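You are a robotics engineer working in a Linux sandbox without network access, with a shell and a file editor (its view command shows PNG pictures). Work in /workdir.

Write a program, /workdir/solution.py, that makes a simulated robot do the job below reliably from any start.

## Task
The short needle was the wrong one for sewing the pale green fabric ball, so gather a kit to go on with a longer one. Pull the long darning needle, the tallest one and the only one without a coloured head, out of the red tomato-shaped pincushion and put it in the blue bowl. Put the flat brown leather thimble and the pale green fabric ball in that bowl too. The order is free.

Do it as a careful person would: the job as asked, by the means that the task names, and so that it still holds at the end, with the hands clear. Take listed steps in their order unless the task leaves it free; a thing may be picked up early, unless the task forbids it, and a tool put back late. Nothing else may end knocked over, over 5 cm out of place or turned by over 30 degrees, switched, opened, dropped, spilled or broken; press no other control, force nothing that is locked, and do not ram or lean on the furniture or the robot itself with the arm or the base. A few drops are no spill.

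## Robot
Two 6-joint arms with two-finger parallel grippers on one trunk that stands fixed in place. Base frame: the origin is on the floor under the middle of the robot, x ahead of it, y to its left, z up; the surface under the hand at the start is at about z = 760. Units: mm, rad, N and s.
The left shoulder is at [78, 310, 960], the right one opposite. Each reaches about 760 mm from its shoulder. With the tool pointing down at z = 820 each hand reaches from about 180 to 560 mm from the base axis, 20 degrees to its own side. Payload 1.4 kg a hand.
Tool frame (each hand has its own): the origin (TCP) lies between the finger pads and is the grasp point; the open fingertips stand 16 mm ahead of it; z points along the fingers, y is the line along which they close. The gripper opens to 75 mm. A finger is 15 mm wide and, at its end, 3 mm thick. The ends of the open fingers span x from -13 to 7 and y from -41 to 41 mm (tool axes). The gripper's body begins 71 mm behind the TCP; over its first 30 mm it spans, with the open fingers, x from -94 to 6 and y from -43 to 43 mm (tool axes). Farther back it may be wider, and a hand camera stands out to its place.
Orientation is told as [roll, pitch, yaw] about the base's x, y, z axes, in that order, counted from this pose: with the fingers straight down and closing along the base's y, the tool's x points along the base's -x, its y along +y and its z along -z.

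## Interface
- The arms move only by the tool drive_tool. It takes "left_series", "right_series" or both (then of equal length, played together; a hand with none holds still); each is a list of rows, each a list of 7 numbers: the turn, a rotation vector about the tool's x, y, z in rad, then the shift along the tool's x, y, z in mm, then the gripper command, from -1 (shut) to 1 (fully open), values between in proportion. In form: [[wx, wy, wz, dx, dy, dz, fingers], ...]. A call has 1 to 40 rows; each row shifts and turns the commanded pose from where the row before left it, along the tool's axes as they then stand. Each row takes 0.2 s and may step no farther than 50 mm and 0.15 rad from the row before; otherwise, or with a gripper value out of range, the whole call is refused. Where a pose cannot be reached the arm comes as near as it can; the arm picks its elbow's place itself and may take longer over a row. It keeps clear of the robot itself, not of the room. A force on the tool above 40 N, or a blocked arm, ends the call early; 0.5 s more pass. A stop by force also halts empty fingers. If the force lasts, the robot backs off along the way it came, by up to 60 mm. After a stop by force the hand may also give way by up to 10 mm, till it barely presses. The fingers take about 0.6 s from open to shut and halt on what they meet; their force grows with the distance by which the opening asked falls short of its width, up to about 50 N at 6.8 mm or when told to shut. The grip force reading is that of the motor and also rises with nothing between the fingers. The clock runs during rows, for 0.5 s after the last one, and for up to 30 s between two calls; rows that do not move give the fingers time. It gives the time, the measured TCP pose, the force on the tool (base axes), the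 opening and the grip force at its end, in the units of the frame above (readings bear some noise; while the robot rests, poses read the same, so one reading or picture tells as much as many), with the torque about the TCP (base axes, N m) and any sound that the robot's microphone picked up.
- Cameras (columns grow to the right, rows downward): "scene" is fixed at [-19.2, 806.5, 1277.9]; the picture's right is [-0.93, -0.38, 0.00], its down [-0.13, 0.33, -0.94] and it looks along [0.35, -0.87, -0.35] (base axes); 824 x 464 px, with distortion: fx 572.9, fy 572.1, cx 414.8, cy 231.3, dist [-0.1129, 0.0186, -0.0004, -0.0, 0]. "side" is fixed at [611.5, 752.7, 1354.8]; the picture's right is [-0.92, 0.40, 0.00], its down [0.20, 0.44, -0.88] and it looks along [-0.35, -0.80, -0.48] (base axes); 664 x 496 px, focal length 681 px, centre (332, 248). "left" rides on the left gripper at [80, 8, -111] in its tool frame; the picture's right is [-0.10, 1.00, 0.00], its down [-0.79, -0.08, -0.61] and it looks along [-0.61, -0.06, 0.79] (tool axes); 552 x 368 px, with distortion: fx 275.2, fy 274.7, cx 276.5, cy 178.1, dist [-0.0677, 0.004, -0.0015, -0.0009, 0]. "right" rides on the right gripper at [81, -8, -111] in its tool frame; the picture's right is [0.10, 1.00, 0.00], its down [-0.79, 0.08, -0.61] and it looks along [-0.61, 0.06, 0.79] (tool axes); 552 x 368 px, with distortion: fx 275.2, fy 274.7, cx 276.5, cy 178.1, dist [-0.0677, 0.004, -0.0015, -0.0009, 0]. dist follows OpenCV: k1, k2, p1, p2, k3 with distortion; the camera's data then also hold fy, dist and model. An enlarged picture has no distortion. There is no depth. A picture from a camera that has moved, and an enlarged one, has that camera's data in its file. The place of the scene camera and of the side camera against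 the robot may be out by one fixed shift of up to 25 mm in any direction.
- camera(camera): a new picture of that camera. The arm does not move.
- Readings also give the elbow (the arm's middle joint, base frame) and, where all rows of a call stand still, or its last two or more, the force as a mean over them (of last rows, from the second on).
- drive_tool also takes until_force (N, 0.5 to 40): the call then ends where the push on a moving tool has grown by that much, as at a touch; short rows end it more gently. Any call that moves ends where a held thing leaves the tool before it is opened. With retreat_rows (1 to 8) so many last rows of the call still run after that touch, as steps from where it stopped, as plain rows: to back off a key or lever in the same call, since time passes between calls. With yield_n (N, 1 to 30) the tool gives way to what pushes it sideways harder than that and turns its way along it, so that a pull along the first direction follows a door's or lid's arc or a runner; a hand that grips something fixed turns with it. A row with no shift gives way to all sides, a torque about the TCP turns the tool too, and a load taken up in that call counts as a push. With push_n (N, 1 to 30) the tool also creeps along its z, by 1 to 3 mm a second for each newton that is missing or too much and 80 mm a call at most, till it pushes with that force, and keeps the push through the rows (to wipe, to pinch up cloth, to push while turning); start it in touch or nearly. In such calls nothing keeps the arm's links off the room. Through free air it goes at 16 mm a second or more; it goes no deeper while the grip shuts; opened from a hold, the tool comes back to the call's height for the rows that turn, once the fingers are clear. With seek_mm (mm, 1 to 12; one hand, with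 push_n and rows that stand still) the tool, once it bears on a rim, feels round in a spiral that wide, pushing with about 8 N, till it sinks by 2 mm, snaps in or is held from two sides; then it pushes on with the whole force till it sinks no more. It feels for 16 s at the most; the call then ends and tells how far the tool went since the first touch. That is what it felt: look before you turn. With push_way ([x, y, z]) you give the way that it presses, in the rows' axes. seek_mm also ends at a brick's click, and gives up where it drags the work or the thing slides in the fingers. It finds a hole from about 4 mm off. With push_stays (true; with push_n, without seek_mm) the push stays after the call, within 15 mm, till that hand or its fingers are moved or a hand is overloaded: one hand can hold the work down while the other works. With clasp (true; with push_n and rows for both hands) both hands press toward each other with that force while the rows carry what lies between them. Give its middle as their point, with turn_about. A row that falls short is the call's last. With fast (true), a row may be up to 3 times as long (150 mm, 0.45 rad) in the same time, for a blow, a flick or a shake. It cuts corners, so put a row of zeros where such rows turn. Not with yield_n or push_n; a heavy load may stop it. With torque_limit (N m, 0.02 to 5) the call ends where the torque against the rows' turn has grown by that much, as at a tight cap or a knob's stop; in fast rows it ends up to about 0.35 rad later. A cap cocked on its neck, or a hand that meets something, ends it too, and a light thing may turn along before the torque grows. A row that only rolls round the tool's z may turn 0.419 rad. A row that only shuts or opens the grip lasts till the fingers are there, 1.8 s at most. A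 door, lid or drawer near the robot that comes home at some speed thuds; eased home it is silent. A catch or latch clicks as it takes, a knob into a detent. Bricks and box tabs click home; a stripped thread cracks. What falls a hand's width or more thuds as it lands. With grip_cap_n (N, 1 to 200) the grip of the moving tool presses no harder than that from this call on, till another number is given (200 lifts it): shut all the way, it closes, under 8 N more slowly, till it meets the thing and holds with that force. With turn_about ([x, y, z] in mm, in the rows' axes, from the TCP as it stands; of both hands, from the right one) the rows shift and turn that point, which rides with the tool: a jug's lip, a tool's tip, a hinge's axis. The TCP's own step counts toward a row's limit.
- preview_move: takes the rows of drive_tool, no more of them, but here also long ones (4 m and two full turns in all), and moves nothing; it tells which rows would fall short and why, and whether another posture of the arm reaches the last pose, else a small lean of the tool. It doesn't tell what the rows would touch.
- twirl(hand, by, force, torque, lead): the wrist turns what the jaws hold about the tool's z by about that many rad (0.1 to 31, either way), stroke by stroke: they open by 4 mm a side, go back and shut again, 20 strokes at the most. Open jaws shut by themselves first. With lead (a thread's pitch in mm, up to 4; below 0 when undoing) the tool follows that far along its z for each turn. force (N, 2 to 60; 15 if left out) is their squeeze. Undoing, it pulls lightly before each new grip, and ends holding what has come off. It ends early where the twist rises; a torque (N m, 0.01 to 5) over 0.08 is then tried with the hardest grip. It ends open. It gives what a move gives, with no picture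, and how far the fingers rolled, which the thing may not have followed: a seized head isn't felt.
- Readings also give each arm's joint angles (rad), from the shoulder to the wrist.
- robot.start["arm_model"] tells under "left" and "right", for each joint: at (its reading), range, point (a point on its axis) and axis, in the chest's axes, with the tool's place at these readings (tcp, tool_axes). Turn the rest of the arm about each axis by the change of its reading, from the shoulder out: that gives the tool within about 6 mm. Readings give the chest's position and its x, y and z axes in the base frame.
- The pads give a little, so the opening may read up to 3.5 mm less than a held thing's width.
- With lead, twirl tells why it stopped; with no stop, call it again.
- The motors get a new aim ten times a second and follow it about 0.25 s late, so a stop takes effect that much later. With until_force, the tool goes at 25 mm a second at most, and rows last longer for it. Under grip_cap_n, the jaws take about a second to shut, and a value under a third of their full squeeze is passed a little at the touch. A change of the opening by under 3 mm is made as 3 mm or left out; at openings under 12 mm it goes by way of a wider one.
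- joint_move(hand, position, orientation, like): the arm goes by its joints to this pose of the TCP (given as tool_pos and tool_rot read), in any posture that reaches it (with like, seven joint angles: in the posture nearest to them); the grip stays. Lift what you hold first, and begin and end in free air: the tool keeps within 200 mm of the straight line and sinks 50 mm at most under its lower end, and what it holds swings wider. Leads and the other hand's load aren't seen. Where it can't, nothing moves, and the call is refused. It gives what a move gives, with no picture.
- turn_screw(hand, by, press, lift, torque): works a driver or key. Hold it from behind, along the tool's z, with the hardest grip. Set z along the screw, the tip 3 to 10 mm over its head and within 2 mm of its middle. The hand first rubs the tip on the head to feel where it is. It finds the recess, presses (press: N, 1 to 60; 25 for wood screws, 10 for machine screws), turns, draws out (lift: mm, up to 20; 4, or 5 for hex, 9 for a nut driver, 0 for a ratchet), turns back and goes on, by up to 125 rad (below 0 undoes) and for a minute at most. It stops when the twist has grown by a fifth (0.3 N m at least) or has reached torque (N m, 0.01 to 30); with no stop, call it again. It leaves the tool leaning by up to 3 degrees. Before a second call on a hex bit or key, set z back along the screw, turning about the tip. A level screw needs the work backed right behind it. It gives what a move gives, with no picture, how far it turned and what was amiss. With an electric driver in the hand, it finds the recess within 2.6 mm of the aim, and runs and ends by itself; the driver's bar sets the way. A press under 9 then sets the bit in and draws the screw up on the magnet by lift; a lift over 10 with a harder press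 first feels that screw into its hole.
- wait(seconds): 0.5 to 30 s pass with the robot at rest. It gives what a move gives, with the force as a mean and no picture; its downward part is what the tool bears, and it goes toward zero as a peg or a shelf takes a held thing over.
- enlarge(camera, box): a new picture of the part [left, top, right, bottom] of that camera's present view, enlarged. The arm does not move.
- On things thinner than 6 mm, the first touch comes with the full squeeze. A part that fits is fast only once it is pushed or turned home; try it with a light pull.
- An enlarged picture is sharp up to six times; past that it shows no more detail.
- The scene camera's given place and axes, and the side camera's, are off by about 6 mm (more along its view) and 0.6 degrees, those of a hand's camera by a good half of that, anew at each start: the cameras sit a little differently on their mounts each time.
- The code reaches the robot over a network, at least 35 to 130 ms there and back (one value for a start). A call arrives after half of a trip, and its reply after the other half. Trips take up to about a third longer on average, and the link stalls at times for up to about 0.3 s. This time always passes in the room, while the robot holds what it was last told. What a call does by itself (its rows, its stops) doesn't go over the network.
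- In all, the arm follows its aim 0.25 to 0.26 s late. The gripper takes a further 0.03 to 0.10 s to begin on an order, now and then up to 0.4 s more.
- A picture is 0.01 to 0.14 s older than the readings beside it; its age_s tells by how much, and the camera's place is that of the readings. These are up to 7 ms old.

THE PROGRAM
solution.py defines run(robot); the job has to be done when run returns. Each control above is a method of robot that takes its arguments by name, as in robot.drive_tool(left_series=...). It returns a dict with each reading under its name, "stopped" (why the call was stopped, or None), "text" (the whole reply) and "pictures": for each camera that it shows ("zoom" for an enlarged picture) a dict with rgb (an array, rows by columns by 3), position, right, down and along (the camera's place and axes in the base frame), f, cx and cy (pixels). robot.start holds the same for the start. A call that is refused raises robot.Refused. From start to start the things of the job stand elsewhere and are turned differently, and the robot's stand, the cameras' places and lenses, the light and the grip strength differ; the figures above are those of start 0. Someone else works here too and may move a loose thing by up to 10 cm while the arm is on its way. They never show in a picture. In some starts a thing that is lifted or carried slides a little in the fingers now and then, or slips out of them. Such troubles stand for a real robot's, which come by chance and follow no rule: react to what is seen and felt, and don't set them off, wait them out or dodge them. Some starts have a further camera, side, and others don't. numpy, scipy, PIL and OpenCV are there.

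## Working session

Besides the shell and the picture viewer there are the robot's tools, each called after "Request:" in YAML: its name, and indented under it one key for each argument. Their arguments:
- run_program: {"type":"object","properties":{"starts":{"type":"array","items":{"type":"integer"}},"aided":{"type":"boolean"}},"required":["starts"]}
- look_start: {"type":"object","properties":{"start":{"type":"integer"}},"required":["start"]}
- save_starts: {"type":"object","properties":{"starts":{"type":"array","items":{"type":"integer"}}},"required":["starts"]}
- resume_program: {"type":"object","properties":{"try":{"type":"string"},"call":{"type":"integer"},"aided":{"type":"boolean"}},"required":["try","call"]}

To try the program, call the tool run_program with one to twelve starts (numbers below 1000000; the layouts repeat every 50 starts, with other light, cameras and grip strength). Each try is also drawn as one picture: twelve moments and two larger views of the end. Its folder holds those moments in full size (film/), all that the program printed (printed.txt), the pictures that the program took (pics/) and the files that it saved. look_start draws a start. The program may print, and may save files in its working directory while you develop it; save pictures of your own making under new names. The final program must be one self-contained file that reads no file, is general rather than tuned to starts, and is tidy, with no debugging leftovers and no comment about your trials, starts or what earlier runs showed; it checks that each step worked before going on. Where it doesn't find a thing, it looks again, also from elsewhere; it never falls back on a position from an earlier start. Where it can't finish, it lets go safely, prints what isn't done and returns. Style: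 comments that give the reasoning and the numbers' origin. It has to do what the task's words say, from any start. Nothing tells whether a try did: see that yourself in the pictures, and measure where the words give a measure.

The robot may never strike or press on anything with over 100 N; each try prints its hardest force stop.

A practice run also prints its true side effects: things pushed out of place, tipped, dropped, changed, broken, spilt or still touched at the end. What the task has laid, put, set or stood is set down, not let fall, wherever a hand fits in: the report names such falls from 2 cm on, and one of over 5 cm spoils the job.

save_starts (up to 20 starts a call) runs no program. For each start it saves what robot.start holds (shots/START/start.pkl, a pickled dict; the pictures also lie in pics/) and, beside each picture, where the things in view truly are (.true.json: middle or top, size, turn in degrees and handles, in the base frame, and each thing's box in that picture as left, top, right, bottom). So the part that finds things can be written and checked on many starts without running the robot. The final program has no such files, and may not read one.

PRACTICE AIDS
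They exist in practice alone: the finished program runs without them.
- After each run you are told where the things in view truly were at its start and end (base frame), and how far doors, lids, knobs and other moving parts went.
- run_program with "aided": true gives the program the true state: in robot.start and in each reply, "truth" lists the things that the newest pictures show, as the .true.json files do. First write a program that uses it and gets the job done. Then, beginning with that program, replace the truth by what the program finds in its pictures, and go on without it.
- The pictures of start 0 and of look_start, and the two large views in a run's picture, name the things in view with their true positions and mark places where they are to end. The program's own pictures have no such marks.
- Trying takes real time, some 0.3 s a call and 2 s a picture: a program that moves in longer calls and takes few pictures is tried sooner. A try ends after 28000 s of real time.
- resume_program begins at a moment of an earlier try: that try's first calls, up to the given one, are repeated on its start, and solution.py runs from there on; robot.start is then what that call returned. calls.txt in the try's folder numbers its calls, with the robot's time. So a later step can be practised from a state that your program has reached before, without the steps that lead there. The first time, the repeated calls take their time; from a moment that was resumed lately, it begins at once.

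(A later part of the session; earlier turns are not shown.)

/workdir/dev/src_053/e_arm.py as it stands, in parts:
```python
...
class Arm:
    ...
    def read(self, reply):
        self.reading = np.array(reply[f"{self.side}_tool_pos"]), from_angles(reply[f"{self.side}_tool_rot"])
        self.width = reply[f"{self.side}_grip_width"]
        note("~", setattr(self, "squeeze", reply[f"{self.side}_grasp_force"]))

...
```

```bash
cd /workdir && cat src/a_head.py src/e_arm.py
```

```text
"""Put the darning needle, the leather thimble and the fabric ball into the blue bowl.

The arms' readings are degrees off and the cameras sit loosely, so each hand first
calibrates itself from its own pictures, and every thing is measured again from close by
just before the hand goes for it. All lengths are in mm, in the base frame unless told.
"""
from collections import namedtuple
from contextlib import contextmanager
from itertools import combinations, cycle, product

import cv2
import numpy as np
from scipy.ndimage import correlate1d, map_coordinates
from scipy.optimize import least_squares, minimize
from scipy.spatial.transform import Rotation

UP = np.array([0.0, 0.0, 1.0])
TABLE = 760.0                   # height of the table, from the robot's description
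CLOTH = TABLE + 5               # top of the quilt and its mat, where nearly all texture is
WORK_AREA = (170, 720), (-520, 520)     # x and y range of the table that the hands can serve

# The robot's own bulk, as its keep-clear limits show it: the plate that carries the arms, which
# may overhang the table, and the shoulder that stands on it at either end.
PLATE_FRONT, PLATE_END, PLATE_TOP = 160.0, 430.0, 855.0
SHOULDER, SHOULDER_RADIUS, SHOULDER_TOP = (60.0, 300.0), 75.0, 1010.0

# Measured sizes of the things.
BOWL_RADIUS, BOWL_DEPTH, BOWL_FOOT = 61.0, 43.0, 33.0
BOWL_SECTION = (24, 34, 44, 52, 58), (6.5, 11, 19, 30, BOWL_DEPTH)     # inside: radius, height
BALL_RADIUS = 15.5
CUSHION_RADIUS, CUSHION_HEIGHT = 33.0, 44.0
THIMBLE_LENGTH, THIMBLE_WIDTH, THIMBLE_HEIGHT = 46.0, 25.0, 12.0
NEEDLE_LENGTH, NEEDLE_TOP = 60.0, TABLE + 80        # its top as it stands in the pincushion
# What the hand keeps clear of: a radius, and the top over the thing's middle (pins included).
BULK = {"ball": (17, 16), "thimble": (17, 7), "pincushion": (36, 39), "needle": (0, 0)}

# A finger is a wedge. Its end lies 16 ahead of the TCP and is 11 wide; the edge on the
# camera's side runs straight back, the other one flares out by 0.85 per mm.
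TIP_Z, TIP_X, FLARE = 16.0, 5.5, 0.85
UPRIGHT = 20            # at this tilt (degrees) the wedge stands upright and takes least room
FULL_OPENING = 75.0

# The opening for a thing (10 to spare on each side, 7 in a tight spot), and the point of the
# tool frame that goes to its middle when the fingertips stand on the table.
OPENINGS = {"thimble": (46.0, 39.0), "ball": (54.0, 46.0)}
HOLD = {"thimble": (-1, 0, 10), "ball": (-4, 0, 3)}
SQUEEZE = 20            # N; ample for things of a few grams, and easy on leather and cloth
FULL_SQUEEZE = 200      # lifts the cap, for the needle: a looser grip lets it swivel
EMPTY = 4.0             # fingers closer than this hold neither ball nor thimble (8 even on its edge)
NEEDLE_OPENING, NEEDLE_HOLD = 18.0, np.array([0.0, 0.0, 5.0])
NEEDLE_OVERLAP = 8.0    # of its top beyond the middle of the pads; the fingers then clear the pins
PULL = 70.0             # frees the needle (20 in the cushion) and lifts its point over the pins
TRAVEL = TABLE + 115    # an empty hand at this height clears all things, the needle too (80)
CARRY = 75.0            # lifts a thing over the bowl's rim (43), though the arm may sag by 15
# A load waits this far over the rim: little, so that it has not far to fall should it slip.
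# The hand's height is good to 8 once it has touched the table, and to 15 before (the needle).
OVER_RIM = {"thimble": 9.0, "ball": 9.0, "needle": 30.0}
HEIGHT_DOUBT = 18.0     # of the hand's height as the pictures give it: 5 % of their distance
LET_GO = 14.0           # how far the fingers open to release a thing
ELBOW_ROOM = 30.0       # that the fingers need between the bowl's rim and a thing's middle
NUDGE = 32.0            # the bowl may be slid this far to make that room: within 50 it is in its place


class Trouble(Exception):
    """A step did not work; the message says which."""


class Missing(Trouble):
    """A search from all sides has not found a thing."""


@contextmanager
def reported(step):
    """Tell of a step that did not work, and go on."""
    try:
        yield
    except Trouble as trouble:
        print(f"{step}: {trouble}")


# ------------------------------------------------------------------------------ geometry

def unit(v):
    return v / np.linalg.norm(v, axis=-1, keepdims=True)


def turn(rotation_vector):
    return Rotation.from_rotvec(rotation_vector).as_matrix()


def turn_between(start, end):
    """Rotation vector, in base axes, that takes one attitude to another."""
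    return Rotation.from_matrix(end @ np.swapaxes(start, -1, -2)).as_rotvec()


def from_angles(roll_pitch_yaw):
    """Tool axes (as columns) for an orientation told the robot's way."""
    return Rotation.from_euler("xyz", roll_pitch_yaw).as_matrix() @ np.diag([-1.0, 1.0, -1.0])


def attitude(heading, tilt, roll=0.0):
    """Tool axes facing `heading`, the fingers swung forward from plumb by `tilt` (degrees)."""
    return from_angles(np.radians(np.stack(np.broadcast_arrays(roll, -tilt, heading), axis=-1)))


def compass(heading):
    angle = np.radians(heading)
    return np.stack([np.cos(angle), np.sin(angle), 0 * angle], axis=-1)


def bearing(v):
    return np.degrees(np.arctan2(v[1], v[0]))


def askew(a, b):
    """Angle between two lines with these headings."""
    return np.abs((a - b + 90) % 180 - 90)


def apart(a, b):
    """Horizontal distance."""
    return np.linalg.norm((np.asarray(a) - b)[..., :2], axis=-1)


def at_height(point, z):
    return np.array([point[0], point[1], z])


def over_plate(points, margin=0.0):
    return (points[..., 0] < PLATE_FRONT + margin) & (np.abs(points[..., 1]) < PLATE_END + margin)


def leaning(lean):
    """Axes of a bowl that leans toward the robot by so many degrees."""
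    return turn([0, -np.radians(lean), 0])


def rim_height(lean):
    """Height of the rim's middle; a bowl that leans stands on the edge of its foot."""
    return TABLE + (leaning(lean) @ [BOWL_FOOT, 0, BOWL_DEPTH])[2]


def ring(middle, radius, lean=0.0, below=0.0):
    """Points on a circle about an axis through `middle`, so far below that."""
    return middle + (radius * compass(np.arange(0, 360, 10)) - below * UP) @ leaning(lean).T


def finger_points(opening, side, backs):
    """Points on the edges of one finger in the tool frame, `backs` mm behind its end."""
    points = []
    for back in backs:
        thickness = np.interp(back, [0, 25, 75], [3, 7, 27])
        for x in np.linspace(TIP_X, -TIP_X - FLARE * back, 3):
            points += [(x, side * (opening / 2 + t), TIP_Z - back) for t in (0, thickness)]
    return np.array(points)



# ------------------------------------------------------------------------------ the arms

FELL_SHORT = "the arm could not go all the way"
LAG = 16.0      # joint friction alone leaves the tool up to this far behind its command


class Arm:
    """One arm, spoken to in calibrated poses: `p` is its TCP and `R` its tool axes."""
    JOINTS = [0, 1, 3, 4, 5, 6]     # of the seven angles told, the third never moves

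    def __init__(self, robot, side):
        self.robot, self.side = robot, side
        self.outward = 1 if side == "left" else -1
        self.skew, self.lift = np.eye(3), 0.0       # the readings' error, till it is measured
        self.calibrated = self.parked = False
        self.read(robot.start)
        self.aim, self.opening = self.reading, FULL_OPENING

        self.first_picture = picture = robot.start["pictures"][side]
        axes = np.array([picture["right"], picture["down"], picture["along"]]).T
        self.camera_place = self.R.T @ (picture["position"] - self.p)
        self.camera_axes = self.R.T @ Rotation.from_matrix(axes).as_matrix()

        model, chest = robot.start["arm_model"][side], np.array(robot.start["chest position"])
        self.zero, self.ranges, self.pivots, self.joint_axes = (
            np.array(model[key])[self.JOINTS] for key in ("at", "range", "point", "axis"))
        self.pivots = self.pivots + chest
        tool_axes = Rotation.from_matrix(np.array(model["tool_axes"]).T).as_matrix()
        self.home = np.array(model["tcp"]) + chest, tool_axes

    def read(self, reply):
        self.reading = np.array(reply[f"{self.side}_tool_pos"]), from_angles(reply[f"{self.side}_tool_rot"])
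        self.width = reply[f"{self.side}_grip_width"]
        note("~", setattr(self, "squeeze", reply[f"{self.side}_grasp_force"]))

    @property
    def p(self):
        return self.reading[0] + self.lift * UP

    @property
    def R(self):
        return self.skew @ self.reading[1]

    def facing(self, point):
        """Heading from the shoulder to a point."""
        return bearing(point - self.pivots[0])

    def reaches(self, places, attitudes, spare):
        """Which of these poses the arm reaches with so many mm to spare (damped least squares)."""
        places = places - self.lift * UP + spare * unit((places - self.pivots[0]) * [1, 1, 0])
        attitudes = self.skew.T @ attitudes
        low, high = (self.ranges + [0.06, -0.06]).T
        angles = np.tile(self.zero, (len(places), 1))
        for _ in range(25):
            rotation, offset, axes, pivots = np.tile(np.eye(3), (len(places), 1, 1)), 0.0, [], []
            for axis, pivot, angle in zip(unit(self.joint_axes), self.pivots, (angles - self.zero).T):
                axes.append(rotation @ axis)
                pivots.append(rotation @ pivot + offset)
                rotation = rotation @ turn(angle[:, None] * axis)
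                offset = pivots[-1] - rotation @ pivot
            tcp, axes = rotation @ self.home[0] + offset, np.array(axes)
            # A radian counts as 200 mm, about the hand's length.
            error = np.hstack([places - tcp, 200 * turn_between(rotation @ self.home[1], attitudes)])
            slopes = np.concatenate([np.cross(axes, tcp - pivots), 200 * axes], axis=2).transpose(1, 0, 2)
            step = np.linalg.solve(slopes @ slopes.transpose(0, 2, 1) + 25 * np.eye(6),
                                   slopes @ error[..., None])[..., 0]
            step /= np.maximum(1, np.abs(step).max(axis=1, keepdims=True) / 0.5)
            angles = np.clip(angles + step, low, high)
        return np.linalg.norm(error, axis=1) < 1

    def play(self, rows, **options):
        """Run rows, with the fingers as last set. Returns why the call was stopped, if it was."""
        fingers = 2 * self.opening / FULL_OPENING - 1
        series = [[*map(float, row), fingers] for row in rows]
        reply = self.robot.drive_tool(**{f"{self.side}_series": series}, **options)
        self.read(reply)
        self.parked = False
        if not reply["stopped"] and not any("out of reach" in key for key in reply):
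            return None
        # After a stop or a shortfall the robot goes on from about where the tool is.
        (place, axes), self.aim = self.aim, self.reading
        far = np.linalg.norm(place - self.aim[0]) > LAG or np.linalg.norm(turn_between(axes, self.aim[1])) > 0.1
        return reply["stopped"] or (FELL_SHORT if far else None)

    def drive(self, shift, rotation=np.zeros(3), speed=120.0):
        """Shift and turn the commanded pose, easing in and out: a sudden end sets the hand swaying."""
        seconds = max(np.linalg.norm(shift) / speed, np.linalg.norm(rotation) / 0.4)
        count = int(np.clip(np.ceil(seconds / 0.2) + 1, 2, 40))
        (place, axes), rows = self.aim, []
        for share in np.diff(-np.cos(np.linspace(0, np.pi, count + 1))) / 2:
            rows.append(np.r_[axes.T @ rotation, axes.T @ shift] * share)
            axes = turn(rotation * share) @ axes
        self.aim = place + shift, axes
        return self.play(rows)

    def move(self, place, axes=None, speed=120.0):
        """Go straight to a pose; friction leaves the tool a few mm short of it."""
        rotation = np.zeros(3) if axes is None else turn_between(self.aim[1], self.skew.T @ axes)
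        return self.drive(place - self.lift * UP - self.aim[0], rotation, speed)

    def creep(self, place, tolerance):
        """Go to a place exactly, by asking again for what the readings show to be missing."""
        for _ in range(4):
            if np.linalg.norm(place - self.p) < tolerance:
                break
            stopped = self.drive(place - self.p, speed=30)
            if stopped:
                return stopped
        return None

    def touch_down(self, lowest):
        """Sink till the fingers stand on something, or the TCP is at this height; rest there lightly.

        A stop on force would often come in free air, as joint friction swings the reading by
        10 N. But the arm gives by 3 mm per N, so a touch shows in the tool's staying behind:
        by more than the friction's lag, and by most of the last step.
        """
        while self.p[2] > lowest:
            before = self.p[2]
            stopped = self.drive(-8 * UP, speed=20)
            note("step", before - self.p[2], self.reading[0][2] - self.aim[0][2])
            if stopped:
                return stopped
            if self.reading[0][2] - self.aim[0][2] > LAG and before - self.p[2] < 2:
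                break
        return self.drive((self.reading[0][2] - 4 - self.aim[0][2]) * UP, speed=40)

    def grip(self, opening, force=SQUEEZE):
        self.opening = opening
        return self.play(np.zeros((4, 6)), grip_cap_n=force)

    def rest(self):
        """Let the hand come to rest; its sway blurs the camera's place but hardly shows in the readings."""
        self.read(self.robot.wait(seconds=0.5))

    def look(self):
        self.rest()
        return View(self.robot.camera(camera=self.side)["pictures"][self.side], self)

    def look_closely(self, middle, half_width):
        """An enlarged picture that takes in `half_width` mm to each side of a point."""
        self.rest()
        whole = View(self.first_picture, self)
        size = np.array(whole.rgb.shape[1::-1])
        half = size / 2 * np.clip(2 * half_width * whole.scale(middle) / size[0], 0.2, 0.95)
        centre = np.clip(whole.pixels(middle), half, size - half)
        box = np.r_[centre - half, centre + half].round().astype(int).tolist()
        return View(self.robot.enlarge(camera=self.side, box=box)["pictures"]["zoom"], self)

    def recalibrate(self, views, doubt_degrees, doubt_height):
        """Correct the views, and with them the arm's idea of its readings' error; returns whether it could."""
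        correction = adjust_views(views, doubt_degrees, doubt_height)
        if correction:
            self.skew, self.lift = correction[0] @ self.skew, self.lift + correction[1]
        note("skew", self.side, correction is not None, np.degrees(turn_between(np.eye(3), self.skew)), self.lift)
        return correction is not None
```

```bash
cd /workdir && cat src/f_plan.py src/b_view.py; cat dev/replay.py dev/rv.py dev/notes.sh dev/build.sh
```

```text
# ------------------------------------------------------------------------------ planning poses
# Each planner tries a grid of attitudes, drops those that would hit something, and takes the
# cheapest one in reach. The costs are per degree or mm away from the pose that suits best.

def hand_points(opening):
    """Points on the outside of the fingers, the gripper's body and the camera (tool frame)."""
    body = list(product((6, -44, -94), (-43, 0, 43), (-71, -101)))
    camera = list(product((60, 105), (-30, 30), (-90, -130)))
    fingers = [finger_points(opening, side, np.linspace(0, 75, 8)) for side in (1, -1)]
    return np.vstack([*fingers, body, camera])


def relief(things, points, margin):
    """Height of the table, or of the robot and the things widened by `margin`, under each point."""
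    by_shoulder = np.hypot(points[..., 0] - SHOULDER[0], np.abs(points[..., 1]) - SHOULDER[1]) < SHOULDER_RADIUS
    # The robot keeps 5 clear of itself.
    heights = np.select([by_shoulder, over_plate(points, margin + 5)], [SHOULDER_TOP, PLATE_TOP + 10], TABLE)
    for name, thing in things.items():
        distance = apart(points, thing.place)
        if name == "bowl":
            depth = BOWL_DEPTH - np.interp(distance + margin, *BOWL_SECTION)
            ahead, lean = points[..., 0] - thing.place[0], np.radians(thing.lean)
            radius, top = BOWL_RADIUS, thing.place[2] + ahead * np.tan(lean) - depth / np.cos(lean)
        else:
            radius, top = BULK[name][0], thing.place[2] + BULK[name][1]
        heights = np.where(distance < radius + margin, np.maximum(heights, top), heights)
    return heights


def lowest_poses(things, spots, attitudes, points, margin=4.0):
    """For each attitude, the TCP over its spot at which the first of the tool's points lands."""
    placed = spots[:, None] + points @ attitudes.transpose(0, 2, 1)
    return spots + (relief(things, placed, margin) - placed[..., 2]).max(axis=1, keepdims=True) * UP


def clear(things, places, attitudes, opening, margin):
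    """In which of these poses the hand keeps off the things and the robot."""
    return lowest_poses(things, places, attitudes, hand_points(opening), margin)[:, 2] < places[:, 2] + 0.5


def hiding(arm, things, spot, places, attitudes):
    """How much of the things, above all the bowl, stands between a spot and the camera in each pose."""
    sight = np.linspace(spot, places + attitudes @ arm.camera_place, 40, axis=1)
    return np.sum(relief(things, sight, 15) > sight[..., 2], axis=1)


def cheapest_reachable(arm, places, attitudes, costs, hover):
    """The cheapest pose that the arm reaches both as it is and `hover` (a vector) from it.

    An arm stretched to its last 35 mm moves jerkily, which counts 8 against a pose.
    """
    best, order, hovers = (np.inf, None), np.argsort(costs), places + hover
    for batch in np.array_split(order, len(order) // 200 + 1):
        if costs[batch[0]] >= best[0]:
            break
        just, easily = (arm.reaches(places[batch], attitudes[batch], spare)
                        & arm.reaches(hovers[batch], attitudes[batch], spare) for spare in (8, 35))
        totals = np.where(just, costs[batch] + 8 * ~easily, np.inf)
        if totals.min() < best[0]:
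            index = batch[totals.argmin()]
            best = totals.min(), (places[index], attitudes[index])
    return best[1]


def plan_look(arm, spot, others):
    """A pose above the things that points at a spot, which then shows clear of the fingers."""
    swings, tilts = np.mgrid[-90:91:30, 0:51:5].reshape(2, -1)
    attitudes = attitude(arm.facing(spot) + swings, tilts)
    fingers = attitudes[:, :, 2]
    places = spot + fingers * (TRAVEL + 15 - spot[2]) / fingers[:, 2:]
    costs = 0.2 * np.abs(tilts - 10) + 0.06 * np.abs(swings) + 5 * hiding(arm, others, spot, places, attitudes)
    costs[~clear({}, places, attitudes, FULL_OPENING, 5)] = np.inf
    return cheapest_reachable(arm, places, attitudes, costs, 0.0)


def plan_pick(arm, name, thing, others, tilt):
    """The opening and pose for taking a thing off the table, the hand clear of all others."""
    facing = arm.facing(thing.place)
    swings, tilts = np.mgrid[-120:121:5, 0:46:5].reshape(2, -1)
    attitudes = attitude(facing + swings, tilts)
    spots = thing.place - attitudes @ HOLD[name]
    skews = askew(facing + swings, thing.heading) * (name != "ball")
    hidden = hiding(arm, others, thing.place, spots + CARRY * UP, attitudes)
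    costs = 0.4 * np.abs(tilts - tilt) + 0.06 * np.abs(swings) + 0.8 * skews + 5 * hidden
    costs[skews >= 25] = np.inf         # the thimble would no longer fit between the fingers
    # The aim is good to about 4 mm; that little room is taken only where there is no more.
    for opening, margin in product(OPENINGS[name], (10, 4)):
        places = np.column_stack([spots[:, :2], TABLE - (attitudes[:, 2] @ hand_points(opening).T).min(axis=1)])
        usable = np.where(clear(others, places, attitudes, opening, margin), costs, np.inf)
        pose = cheapest_reachable(arm, places, attitudes, usable, CARRY * UP)
        if pose:
            note("plan pick", name, margin, opening, "heading", bearing(-pose[1][:, 0]), "tilt", np.degrees(np.arccos(min(1, -pose[1][2, 2]))))
            return opening, *pose
    return None


def plan_nudge(arm, bowl, thing, others):
    """The pose from which shut fingers slide the bowl away from a thing, and the shift that does it.

    They meet the rim 15 above their tips, where they are about 18 across, and slant over it
    so that the bowl can't tip. They set out 12 short of it.
    """
    axes = attitude(arm.facing(bowl), UPRIGHT)
    for swing in 0, 20, -20, 40, -40:
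        way = compass(bearing(bowl - thing) + swing)
        place = bowl - (BOWL_RADIUS + 9 + 12) * way - 15 * UP - TIP_Z * axes[:, 2]
        now, then = relief(others, np.array([bowl, bowl + NUDGE * way]), BOWL_RADIUS)
        if then <= now and clear(others, place[None], axes[None], 0.0, 4)[0]:
            return place, axes, (12 + NUDGE) * way
    return None


def plan_needle_views(arm, cushion):
    """The first of three poses, 50 apart along the tool's y, that see the pincushion from the side."""
    swings = np.arange(-90, 91, 15)
    attitudes = attitude(arm.facing(cushion) + swings, 30)
    middles = at_height(cushion, TRAVEL + 10) - 20 * compass(arm.facing(cushion) + swings)
    asides, costs = 50 * attitudes[:, :, 1], 0.5 * np.abs(swings)
    for places in middles + asides, middles, middles - asides:
        hidden = hiding(arm, {}, cushion + CUSHION_HEIGHT / 2 * UP, places, attitudes)
        costs = np.where(clear({}, places, attitudes, FULL_OPENING, 5), costs + 5 * hidden, np.inf)
    return cheapest_reachable(arm, middles + asides, attitudes, costs, -2 * asides)


def plan_needle_grip(arm, top, up, things):
    """The pose with the needle's top flat between the pads and the fingers across it.

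    The more the needle stands off from the fingers, the flatter it can be laid down later.
    """
    swings, angles = np.mgrid[-60:61:10, 20:61:5].reshape(2, -1)
    ahead = compass(arm.facing(top) + swings)
    ahead = unit(ahead - (ahead @ up)[:, None] * up)
    cos, sin = np.cos(np.radians(angles))[:, None], np.sin(np.radians(angles))[:, None]
    x, z = -sin * up - cos * ahead, -cos * up + sin * ahead
    attitudes = np.stack([x, np.cross(z, x), z], axis=-1)
    places = top - NEEDLE_OVERLAP * up - attitudes @ NEEDLE_HOLD
    tilts = np.degrees(np.arccos(-z[:, 2]))
    # Beyond 45 degrees of tilt the camera hangs as low as the fingertips.
    usable = clear(things, places, attitudes, NEEDLE_OPENING, 10) & (tilts < 45)
    costs = np.where(usable, -angles + 0.2 * np.abs(swings) + 0.5 * tilts, np.inf)
    return cheapest_reachable(arm, places, attitudes, costs, (PULL + 10) * up)


def plan_set_down(arm, outline, middle, things):
    """The pose that brings a held outline lowest near `middle`, with room to open the fingers."""
    facing = arm.facing(middle)
    # With more roll than this, a light thing may stay lying on the lower finger.
    swings, tilts, rolls = np.mgrid[-110:111:10, -20:51:10, -16:17:8].reshape(3, -1)
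    shifts = np.vstack([np.zeros(3), *(r * compass(np.arange(0, 360, 45)) for r in (8, 16))])
    attitudes = np.repeat(attitude(facing + swings, tilts, rolls), len(shifts), axis=0)
    held = outline.mean(axis=0)
    spots = middle + np.tile(shifts, (len(swings), 1)) - attitudes @ held
    places = lowest_poses(things, spots, attitudes, np.vstack([outline, hand_points(arm.width + LET_GO)]))
    turns = np.degrees(np.linalg.norm(turn_between(arm.R, attitudes), axis=1))
    slants = np.degrees(np.arccos(np.minimum(-attitudes[:, 2, 2], 1)))
    # The robot's plate may hide the bowl's near side, but must leave the rest in view.
    hidden = hiding(arm, {}, middle + [20, 0, 0], places + CARRY * UP, attitudes)
    costs = (places + attitudes @ held)[:, 2] + 0.04 * turns + 0.1 * np.maximum(slants - 25, 0) + 0.3 * hidden
    costs = np.where(turns < 150, costs, np.inf).reshape(-1, len(shifts))
    lowest = np.arange(len(costs)) * len(shifts) + costs.argmin(axis=1)
    return cheapest_reachable(arm, places[lowest], attitudes[lowest], costs.min(axis=1), CARRY * UP)


def outline_of(name, thing):
    """Points on the outside of a thing as it lies."""
    if name == "ball":
        ways = np.array([way for way in product((-1.0, 0.0, 1.0), repeat=3) if any(way)])
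        return thing.place + BALL_RADIUS * unit(ways)
    return thimble_shape(thing.place, thing.heading)

# ------------------------------------------------------------------------------ pictures

class View:
    """A hand camera's picture, with the arm's best knowledge of where the camera was."""

    def __init__(self, picture, arm):
        self.rgb = np.ascontiguousarray(picture["rgb"])
        f = picture["f"]
        self.matrix = np.array([[f, 0, picture["cx"]],
                                [0, picture.get("fy", f), picture["cy"]], [0, 0, 1]])
        self.distortion = np.array(picture.get("dist", np.zeros(5)), float)
        self.tcp, self.tool, self.opening = arm.p, arm.R, arm.width
        self.eye = arm.p + arm.R @ arm.camera_place
        self.axes = arm.R @ arm.camera_axes

    def shift(self, rotation, offset):
        """Correct the hand's pose by a turn about the TCP and an offset."""
        self.eye = self.tcp + rotation @ (self.eye - self.tcp) + offset
        self.tcp = self.tcp + offset
        self.axes, self.tool = rotation @ self.axes, rotation @ self.tool

    def pixels(self, points):
        points = np.asarray(points, float)
        local = (points - self.eye) @ self.axes
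        x, y = np.moveaxis(local[..., :2] / np.maximum(local[..., 2:], 1.0), -1, 0)
        k1, k2, p1, p2, _ = self.distortion
        r2 = np.minimum(x * x + y * y, 3.0)     # the lens model holds only in the picture
        gain = 1 + k1 * r2 + k2 * r2 * r2
        bent = np.stack([x * gain + 2 * p1 * x * y + p2 * (r2 + 2 * x * x),
                         y * gain + 2 * p2 * x * y + p1 * (r2 + 2 * y * y)], axis=-1)
        return bent * self.matrix.diagonal()[:2] + self.matrix[:2, 2]

    def rays(self, pixels):
        pixels = np.asarray(pixels, float).reshape(-1, 1, 2)
        flat = cv2.undistortPoints(pixels, self.matrix, self.distortion)[:, 0]
        return unit(np.column_stack([flat, np.ones(len(flat))])) @ self.axes.T

    def on_plane(self, pixels, z):
        """Where the pixels' rays meet the level z; rays that never do end far away."""
        rays = self.rays(pixels)
        return self.eye + rays * ((z - self.eye[2]) / np.minimum(rays[:, 2:], -1e-3))

    def scale(self, point):
        """Pixels per mm at a point."""
        return self.matrix[0, 0] / max((point - self.eye) @ self.axes[:, 2], 1.0)

    def free(self, margin=1.5):
        """Mask of the pixels that the hand itself doesn't cover."""
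        mask = np.ones(self.rgb.shape[:2], np.uint8)
        body = np.array(list(product((8, -94), (-70, 70), (-56, -95))))
        fingers = [finger_points(self.opening, *part) for part in product((1, -1), ((0, 25), (25, 75)))]
        for part in *fingers, body:
            outline = cv2.convexHull(self.pixels(self.tcp + part @ self.tool.T).astype(np.int32))
            cv2.fillConvexPoly(mask, outline, 0)
            cv2.polylines(mask, [outline], True, 0, int(2 * margin * self.scale(self.tcp)) + 1)
        return mask

    def shows(self, points):
        """Which points are in the picture, and hidden neither by the hand nor by the robot's plate."""
        share = np.minimum((PLATE_TOP - points[..., 2:]) / (self.eye[2] - points[..., 2:]), 1)
        hidden = over_plate(points) | over_plate(points + share * (self.eye - points))
        return (sample(self.free().astype(np.float32), self.pixels(points)) > 0.9) & ~hidden

    def within(self, outline):
        """Mask of the pixels inside a convex outline."""
        mask = np.zeros(self.rgb.shape[:2], np.uint8)
        return cv2.fillConvexPoly(mask, self.pixels(outline).astype(np.int32), 1)

    def log_colours(self):
        """Logarithms of red, green and blue: their differences don't depend on brightness."""
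        return cv2.split(np.log(cv2.GaussianBlur(self.rgb.astype(np.float32), (0, 0), 0.8) + 6))


def sample(image, pixels):
    return map_coordinates(image, [pixels[..., 1], pixels[..., 0]], order=1, cval=0.0)


def edge_steps(image, corners, shifts):
    """Outside less inside along a line of corners (turning right), for each shift of the line."""
    lengths = np.r_[0, np.linalg.norm(np.diff(corners, axis=0), axis=1).cumsum()]
    line = np.column_stack([np.interp(np.linspace(0, lengths[-1], 61), lengths, c) for c in corners.T])
    middles, outward = (line[1:] + line[:-1]) / 2, 1.2 * unit(np.diff(line, axis=0))[:, ::-1] * [1, -1]
    shifted = middles + shifts[:, None]
    return sample(image, shifted + outward) - sample(image, shifted - outward)


def find_camera_offset(views):
    """How far the camera sits from its assumed place (tool axes), from the open fingertips.

    The outline of each fingertip is slid over the pictures till it has dark inside and
    bright outside; the camera is then put where it would see the tips there.
    """
    view = views[0]
    brightness = [np.log(v.rgb.max(axis=2) + 10.0) for v in views]
    shifts = np.mgrid[-18:18:0.5, -18:18:0.5].reshape(2, -1).T
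    tips, seen = [], []
    for side in (-1, 1):
        # The open tips' inner faces are 38 from the middle (41 outside, 3 thick).
        corners = np.array([(-TIP_X - 24 * FLARE, 38, TIP_Z - 24), (-TIP_X, 38, TIP_Z),
                            (TIP_X, 38, TIP_Z), (TIP_X, 41, TIP_Z), (TIP_X, 44.5, TIP_Z - 24)])
        corners = view.tcp + (corners * [1, side, 1]) @ view.tool.T
        outline = view.pixels(corners)
        contrast = sum(edge_steps(image, outline[::side], shifts).clip(-0.2, 0.6).mean(axis=1)
                       for image in brightness)
        tips.append(corners[2])
        seen.append(outline[2] + shifts[contrast.argmax()])
    fit = least_squares(lambda d: (view.pixels(tips - view.tool @ d) - seen).ravel(), np.zeros(3))
    # The mount is off by a few mm; more than that, or tips that disagree, is a false match.
    return fit.x if np.abs(fit.fun).max() < 1.5 and np.linalg.norm(fit.x) < 14 else None


def matched_rays(views):
    """Features seen in two views: the views' numbers and the two rays, for all pairs."""
    sift = cv2.SIFT_create(2000, contrastThreshold=0.015)
    features = []
    for view in views:
        grey = cv2.createCLAHE(2.0, (4, 4)).apply(cv2.cvtColor(view.rgb, cv2.COLOR_RGB2GRAY))
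        spots, looks = sift.detectAndCompute(grey, view.free(margin=4))
        features.append((view.rays([s.pt for s in spots]), np.sqrt(looks / looks.sum(axis=1, keepdims=True)))
                        if len(spots) > 10 else None)
    rows = [np.empty((0, 8))]
    for a, b in combinations([i for i, f in enumerate(features) if f], 2):
        pairs = cv2.BFMatcher().knnMatch(features[a][1], features[b][1], k=2)
        rows += [np.r_[a, b, features[a][0][m.queryIdx], features[b][0][m.trainIdx]]
                 for m, runner_up in pairs if m.distance < 0.8 * runner_up.distance]
    rows = np.vstack(rows)
    return rows[:, 0].astype(int), rows[:, 1].astype(int), rows[:, 2:5], rows[:, 5:]


def adjust_views(views, doubt_degrees, doubt_height):
    """Move the views till matched rays meet, and meet on the cloth where they are near it.

    The readings' error is nearly the same in neighbouring poses: one common turn and height
    offset, and per view only the joints' play (about 0.25 degrees and 1 mm). Returns the
    common part, or None, with the views untouched, where too few features agree.
    """
    a, b, ray_a, ray_b = matched_rays(views)
    tcps = np.array([v.tcp for v in views])
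    arms = np.array([v.eye - v.tcp for v in views])
    spread = np.r_[[np.radians(doubt_degrees)] * 3, doubt_height,
                   ([np.radians(0.25)] * 3 + [1.0] * 3) * len(views)]

    def corrections(x):
        own = x[4:].reshape(-1, 6)
        return turn(own[:, :3]) @ turn(x[:3]), own[:, 3:] + x[3] * UP

    def misses(x):
        """Per match: how far the rays pass each other (pixels), and where (mm over the cloth)."""
        rotations, offsets = corrections(x)
        eyes = tcps + offsets + np.einsum("nij,nj->ni", rotations, arms)
        u = np.einsum("nij,nj->ni", rotations[a], ray_a)
        v = np.einsum("nij,nj->ni", rotations[b], ray_b)
        base, normal = eyes[b] - eyes[a], np.cross(u, v)
        along = (np.cross(base, v) * normal).sum(1) / np.maximum((normal ** 2).sum(1), 1e-9)
        gap = (unit(np.cross(base, u)) * v).sum(1) * views[0].matrix[0, 0]
        return gap, eyes[a, 2] + along * u[:, 2] - CLOTH

    def refine(x, gap_scale, height_scale):
        """One Gauss-Newton step, with weights that ignore what is far beyond the scales."""
        residual = np.concatenate(misses(x))
        jacobian = np.column_stack([(np.concatenate(misses(x + step)) - residual) / step.sum()
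                                    for step in np.diag(spread * 1e-3)])
        scales = np.repeat([gap_scale, height_scale], len(a))
        weights = 1 / (scales * (1 + (residual / scales) ** 2)) ** 2
        return x - np.linalg.solve(jacobian.T * weights @ jacobian + np.diag(spread ** -2),
                                   jacobian.T @ (weights * residual) + x / spread ** 2)

    if len(a) < 40:
        return None
    x = np.zeros(len(spread))
    for gap_scale in (20, 10, 5, 3, 2, 1, 1):
        x = refine(x, gap_scale, 1e9)
    gap, height = misses(x)
    levels = np.arange(-25.0, 26.0)
    x[3] -= levels[(np.abs(height[np.abs(gap) < 1.5] - levels[:, None]) < 5).sum(1).argmax()]
    for height_scale in (8, 6, 4, 3, 3, 3):
        x = refine(x, 0.7, height_scale)
    gap, height = misses(x)
    agree = (np.abs(gap) < 1) & (np.abs(height) < 4)
    if min(np.sum(agree & ((a == i) | (b == i))) for i in range(len(views))) < 15 \
            or np.linalg.norm(x[:3]) > np.radians(10):
        return None
    for view, rotation, offset in zip(views, *corrections(x)):
        view.shift(rotation, offset)
    return turn(x[:3]), x[3]

import sys,json; sys.path.insert(0,'/workdir/dev')
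from rv import *
import rv
rv.note=lambda *a: a[0]=='~' or print('  ',*a)
class Fake:
    def __init__(s,start): s.start=start
def setup(start,side): return Arm(Fake(start),side)
def pic(run,name,arm,width=75.):
    d=json.load(open(f'runs/{run}/pics/{name}.json')); d['rgb']=cv2.imread(f'runs/{run}/pics/{name}.png')[:,:,::-1]
    ax=Rotation.from_matrix(np.array([d['right'],d['down'],d['along']]).T).as_matrix()
    R=ax@arm.camera_axes.T; arm.reading=(np.array(d['position'])-R@arm.nominal,R); arm.width=width
    return View(d,arm)
if __name__=='__main__':
    run='053_start318'; arm=setup(load('054_start318')[0][2],'left'); arm.nominal=arm.camera_place.copy()
    vs=[pic(run,n,arm) for n in ('005_left','008_left','012_left')]
    off=find_camera_offset(vs); print(off); arm.camera_place=arm.camera_place+off
    for v in vs: v.eye=v.eye+v.tool@off
    arm.recalibrate(vs,4,8)
    def measure(look,names):
        c=best_sightings('pincushion',[pic(run,look,arm)])[0].place
        vs=[pic(run,n+'_zoom',arm) for n in names]
        lev=arm.recalibrate(vs,2,6); r=find_standing_needle(vs,c); print(look,c,r and (r[0],r[1].round(2).tolist()))
        if r:
            top,up=r; scale=(NEEDLE_TOP-CLOTH)/(top[2]-CLOTH)
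            if lev and abs(scale-1)<.12:
                top=vs[1].eye+scale*(top-vs[1].eye); arm.lift+=NEEDLE_TOP-top[2]; top=at_height(top,NEEDLE_TOP)
            print('   lift',arm.lift); return top,up
    top,up=measure('016_left',('019','023','026'))
    place,axes=plan_needle_grip(arm,top,up,{})
    outline=(top-np.linspace(0,60,7)[:,None]*up-place)@axes*[1,0,1]; print(outline)
    v=pic(run,'039_zoom',arm,0.); needle=arm.p+outline@arm.R.T
    root,point=needle[np.abs(outline[:,0]-TIP_X-3).argmin()],needle[-1]
    for play in (3,5): print(play,find_shaft(v,root,root+.7*(point-root),arm.R[:,1],play)[0])
    S=Streaks(v,root); im=np.hstack([v.rgb,np.dstack([(S.maps.max(0)*255).astype(np.uint8)]*3)])
    for q in v.pixels([root,root+.7*(point-root),point]): cv2.circle(im,tuple(q.astype(int)),4,(0,255,0))
    tile([im],1,1.4)
    for look,names in (('044_left',('047','051','054')),('058_left',('061','065','068')),('072_left',('075','079','082')),('086_left',('089','093','096')),('100_left',('103','107','110'))): measure(look,names)
    for n in ('174_left','178_left','182_left','187_left'): print(n,[(s.place,round(s.score,2),s.whole) for s in best_sightings('ball',[pic(run,n,arm)])])
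import sys,glob,time; sys.path.insert(0,'/workdir/dev')
from logs import *
for f in sorted(glob.glob('/workdir/src/[a-z]_*.py')): exec(compile(open(f).read(),f,'exec'))
def note(*a): pass
np.set_printoptions(suppress=True,precision=1,linewidth=200)
def run_views(run):
    log=load(run); out={}
    for i,d in pickle.load(open(f'/workdir/runs/{run}/views.pkl','rb')):
        v=View.__new__(View); v.__dict__.update(d); v.rgb=np.ascontiguousarray(list(log[i][2]['pictures'].values())[0]['rgb'])
        v.truth={t['name']:t for t in log[i][2].get('truth',[])}; v.zoom=log[i][0]=='enlarge'; v.side=log[i][1]['camera']; out[i]=v
    return log,out
#!/bin/bash
# notes.sh pattern runs...
p="$1"; shift
for r in "$@"; do echo "== $r"; grep -E "$p" /workdir/runs/$r/notes.txt | sed -E 's/stopped in row ([0-9]+) \((left|right) hand\): the force on the tool changed.*as the tool got/TOUCH\1/; s/stopped in row ([0-9]+) \((left|right) hand\): the force on the tool changed[a-z ]*/TOUCH\1/' | grep -v '!! TOUCH' | cut -c1-190; done
#!/bin/bash
# build.sh dev|final
cd /workdir
if [ "$1" = final ]; then cat src/[a-z]_*.py | grep -v '^ *note(' > solution.py; else cat src/[a-z]_*.py dev/tail.py > solution.py; fi
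python3 -c "import ast;ast.parse(open('solution.py').read())" && wc -l solution.py
```

```bash
cd /workdir && ls runs | tail -60 | tr '\n' ' '; echo; cat dev/tail.py; grep -h "left the tool\|leaves\|slip" runs/0[3-5]*/notes.txt | sed -E 's/[0-9]+/N/g' | cut -c1-200 | sort | uniq -c | sort -rn | head -20; echo; grep -h "TROUBLE needle" runs/0[3-5]*/notes.txt | sed -E 's/^[^T]*//' | sort | uniq -c
```

```text
039_start112 040_start106 040_start107 041_start30 041_start31 041_start32 041_start33 041_start34 041_start35 041_start36 041_start37 041_start38 041_start39 042_start40 042_start41 042_start42 042_start43 042_start44 042_start45 042_start46 042_start47 042_start48 042_start49 043_start45 045_start45 046_start45 047_start45 048_start45 049_start45 050_start145 050_start45 050_start95 051_start145 051_start195 051_start45 052_start300 052_start301 052_start302 052_start303 052_start304 052_start305 052_start306 052_start307 052_start308 052_start309 052_start310 052_start311 053_start312 053_start313 053_start314 053_start315 053_start316 053_start317 053_start318 053_start319 053_start320 053_start321 053_start322 053_start323 054_start318 


# ---- dev only
import pickle, time, traceback
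np.set_printoptions(suppress=True, precision=1, linewidth=220)
NOTES = []
def _fmt(a):
    if isinstance(a, (float, np.floating)): return f"{a:.2f}"
    if isinstance(a, (list, tuple)): return "(" + " ".join(_fmt(x) for x in a) + ")"
    return str(a)
def note(*a): a[0] == "~" or NOTES.append(f"[{len(LOG[0].log) - 1}] " + " ".join(_fmt(x) for x in a))
LOG = []
class Logged:
    def __init__(s, robot): s._r = robot; s.start = robot.start; s.Refused = robot.Refused; s.log = [('start', {}, s.pack(robot.start))]
    def pack(s, r):
        r = dict(r); r['pictures'] = {k: {**v, 'rgb': cv2.imencode('.png', v['rgb'])[1]} for k, v in r.get('pictures', {}).items()}; return r
    def __getattr__(s, n):
        def f(**kw):
            r = getattr(s._r, n)(**kw); s.log.append((n, kw, s.pack(r)))
            if r.get('stopped') or any('out of reach' in k for k in r): note('!!', (r.get('stopped') or '')[:75], [k for k in r if 'out of reach' in k])
            ex = [k for k in r if 'sound' in k or 'hear' in k]
            if ex: note('sound', [r[k] for k in ex])
            return r
        return f
_run, _View = run, View
VIEWS = []
class View(_View):
    def __init__(s, picture, arm):
        super().__init__(picture, arm)
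        if picture is not arm.first_picture: VIEWS.append((len(LOG[0].log) - 1, {k: v for k, v in s.__dict__.items() if k != 'rgb'}))
def run(robot):
    LOG[:] = [Logged(robot)]; NOTES.clear(); VIEWS.clear()
    try: _run(LOG[0])
    except Exception:
        print(traceback.format_exc()[-700:]); raise
    finally:
        pickle.dump(LOG[0].log, open('log.pkl', 'wb')); pickle.dump(VIEWS, open('views.pkl', 'wb')); open('notes.txt', 'w').write("\n".join(NOTES) + "\n")
     21 [N] !! stopped in row N (right hand): the held thing left the tool; the commanded  ()
      8 [N] !! stopped in row N (right hand): the held thing left the tool; the commanded ()
      3 [N] !! stopped in row N (left hand): the held thing left the tool; the commanded p ()
      2 [N] !! stopped in row N (left hand): the held thing left the tool; the commanded  ()
      1 [N] EXP thimble r N az -N rel N tilt N TROUBLE stopped in row N (right hand): the held thing left the tool; bowl moved N.N

      4 TROUBLE needle the needle is no longer where it was
      2 TROUBLE needle the pictures show no needle in the pincushion
```

```bash
cd /workdir && grep -h "in hand" runs/0[3-5]*/notes.txt | head -5; grep -h " needle \[" runs/05*/notes.txt | head -5; cat dev/logs.py
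```

```text
[35] in hand (0.84)
[46] in hand (0.03 0.94)
[50] in hand (0.02 0.41)
[32] in hand (0.97)
[43] in hand (0.06 0.06)
[135] needle [218.2 468.7 841. ] [-0.1  0.3  0.9]
[141] at needle [-0.  -0.4  0.7]
[152] set down needle [  0.4  16.8 -10.1] axes z [-0.1  0.1 -1. ] x [-0.3 -0.9 -0. ]
[157] down needle [ 0.9 -0.2  5. ] middle z 792.67 0.00 41.70
[109] needle [218.2 467.9 841.5] [-0.1  0.3  1. ]
import pickle, cv2, numpy as np
def load(run):
    log=pickle.load(open(f'/workdir/runs/{run}/log.pkl','rb'))
    for n,kw,r in log:
        for p in r.get('pictures',{}).values(): p['rgb']=cv2.imdecode(p['rgb'],-1)
    return log
def tile(ims,cols,sc=1,out='/workdir/dev/m.png'):
    ims=[cv2.resize(i,None,fx=sc,fy=sc,interpolation=cv2.INTER_AREA) if sc!=1 else i for i in ims]
    ims=[np.dstack([i]*3) if i.ndim==2 else i for i in ims]
    H=max(i.shape[0] for i in ims);W=max(i.shape[1] for i in ims)
    ims=[cv2.copyMakeBorder(np.ascontiguousarray(i),0,H-i.shape[0],0,W-i.shape[1],0) for i in ims]
    while len(ims)%cols: ims.append(np.zeros_like(ims[0]))
    cv2.imwrite(out,np.vstack([np.hstack(ims[r:r+cols]) for r in range(0,len(ims),cols)])[:,:,::-1])
```

```bash
cd /workdir && python3 - <<'E'
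import glob,re,numpy as np
L=[];T=[];S=[];F=[]
for f in sorted(glob.glob('runs/0[3-5]*/notes.txt')):
    t=open(f).read()
    for m in re.finditer(r'\] needle \[([^\]]*)\] \[([^\]]*)\]',t):
        top=np.array(m.group(1).split(),float); up=np.array(m.group(2).split(),float)
        L.append(np.degrees(np.arcsin(min(1,np.hypot(*up[:2]))))); T.append(top[2])
    for m in re.finditer(r'shaft ([0-9.]+)',t): S.append(float(m.group(1)))
    m=re.search(r'squeeze [0-9.]+\n(?:.*!!.*\n)?.*in hand \(([0-9.]+)\)',t)
    if m: F.append((float(m.group(1)),f))
print(len(L),np.percentile(L,[0,10,50,90,100]).round(),np.percentile(T,[0,10,50,90,100]).round())
print(np.sort(S)[:15]); print(sorted(F)[:10],len(F))
E
grep -l "left the tool" runs/0[3-5]*/notes.txt | while read f; do grep -A2 "left the tool" $f | grep TROUBLE | cut -c1-60; done | sed -E 's/\[[0-9]+\]//' | sort | uniq -c; grep -B8 -A3 "TROUBLE needle" runs/0[3-5]*/notes.txt | grep -E "TROUBLE|shaft|\] needle \[|sight pincushion" | cut -c1-170
```

```text
62 [18. 18. 21. 25. 37.] [833. 838. 841. 845. 851.]
[0.17 0.21 0.46 0.78 0.79 0.81 0.84 0.85 0.9  0.9  0.91 0.92 0.92 0.92
 0.93]
[(0.68, 'runs/031_start56/notes.txt'), (0.72, 'runs/038_start73/notes.txt'), (0.79, 'runs/030_start53/notes.txt'), (0.79, 'runs/030_start54/notes.txt'), (0.8, 'runs/031_start55/notes.txt'), (0.8, 'runs/039_start110/notes.txt'), (0.82, 'runs/039_start100/notes.txt'), (0.83, 'runs/052_start309/notes.txt'), (0.84, 'runs/030_start26/notes.txt'), (0.85, 'runs/031_start60/notes.txt')] 58
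      1  EXP thimble r 105 az -112 rel 42 tilt 0 TROUBLE the th
      1  EXP thimble r 106 az -81 rel 17 tilt 169 TROUBLE the th
      1  EXP thimble r 72 az -84 rel 86 tilt 0 TROUBLE stopped 
      9  TROUBLE thimble the thimble is not in the fingers
runs/039_start100/notes.txt-[13] sight pincushion (([471.7 151.  782. ] 1.13 0.00 True))
runs/039_start100/notes.txt-[22] needle [441.6 183.1 846.5] [-0.5  0.3  0.8]
runs/039_start100/notes.txt-[26] shaft 0.21 [ -9.4  -6.8 -27.7] tilt 43.51 0.47
runs/039_start100/notes.txt:[26] TROUBLE needle the needle is no longer where it was
runs/039_start100/notes.txt-[29] sight pincushion (([461.9 154.7 782. ] 1.07 0.00 True))
runs/039_start100/notes.txt-[32] sight pincushion (([465.3 156.1 782. ] 1.14 0.00 True))
runs/039_start101/notes.txt-[13] sight pincushion (([569.2 202.5 782. ] 1.16 0.00 True))
runs/039_start101/notes.txt:[22] TROUBLE needle the pictures show no needle in the pincushion
runs/039_start101/notes.txt-[25] sight pincushion (([571.9 202.3 782. ] 1.12 0.00 True))
runs/039_start101/notes.txt-[28] sight pincushion (([572.  201.6 782. ] 1.18 0.00 True))
runs/039_start104/notes.txt-[13] sight pincushion (([570.6 153.4 782. ] 1.14 0.00 True))
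runs/039_start104/notes.txt-[22] needle [546.7 180.4 836.5] [-0.5  0.3  0.8]
runs/039_start104/notes.txt-[26] shaft 0.46 [ 4.2  1.  11.7] tilt 44.57 -0.07
runs/039_start104/notes.txt:[26] TROUBLE needle the needle is no longer where it was
runs/039_start104/notes.txt-[29] sight pincushion (([576.4 147.2 782. ] 1.16 0.00 True))
runs/039_start104/notes.txt-[32] sight pincushion (([575.4 148.6 782. ] 1.13 0.00 True))
runs/039_start105/notes.txt-[13] sight pincushion (([575.9 147.2 782. ] 1.16 0.00 True))
runs/039_start105/notes.txt:[22] TROUBLE needle the pictures show no needle in the pincushion
runs/039_start105/notes.txt-[25] sight pincushion (([575.  145.9 782. ] 1.17 0.00 True))
runs/039_start105/notes.txt-[28] sight pincushion (([575.1 142.8 782. ] 1.13 0.00 True))
runs/039_start110/notes.txt-[13] sight pincushion (([568.7 154.6 782. ] 1.12 0.00 True))
runs/039_start110/notes.txt-[22] needle [525.1 142.4 833. ] [-0.6 -0.   0.8]
runs/039_start110/notes.txt-[26] shaft 1.00 [ -9.9  -5.9 -28.7] tilt 44.27 -28.08
runs/039_start110/notes.txt:[26] TROUBLE needle the needle is no longer where it was
runs/039_start110/notes.txt-[29] sight pincushion (([590.4 145.7 782. ] 0.92 0.00 False))
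runs/039_start110/notes.txt-[32] sight pincushion (([587.4 149.5 782. ] 0.76 0.00 True))
runs/039_start112/notes.txt-[13] sight pincushion (([577.4 148.8 782. ] 1.16 0.00 True))
runs/039_start112/notes.txt-[22] needle [514.4 190.6 851. ] [-0.5 -0.3  0.8]
runs/039_start112/notes.txt-[26] shaft 0.17 [-4.4 10.4 -4.8] tilt 44.46 -19.82
runs/039_start112/notes.txt:[26] TROUBLE needle the needle is no longer where it was
runs/039_start112/notes.txt-[29] sight pincushion (([579.4 144.8 782. ] 0.89 0.00 True))
runs/039_start112/notes.txt-[32] sight pincushion (([579.3 144.8 782. ] 1.13 0.00 True))
```

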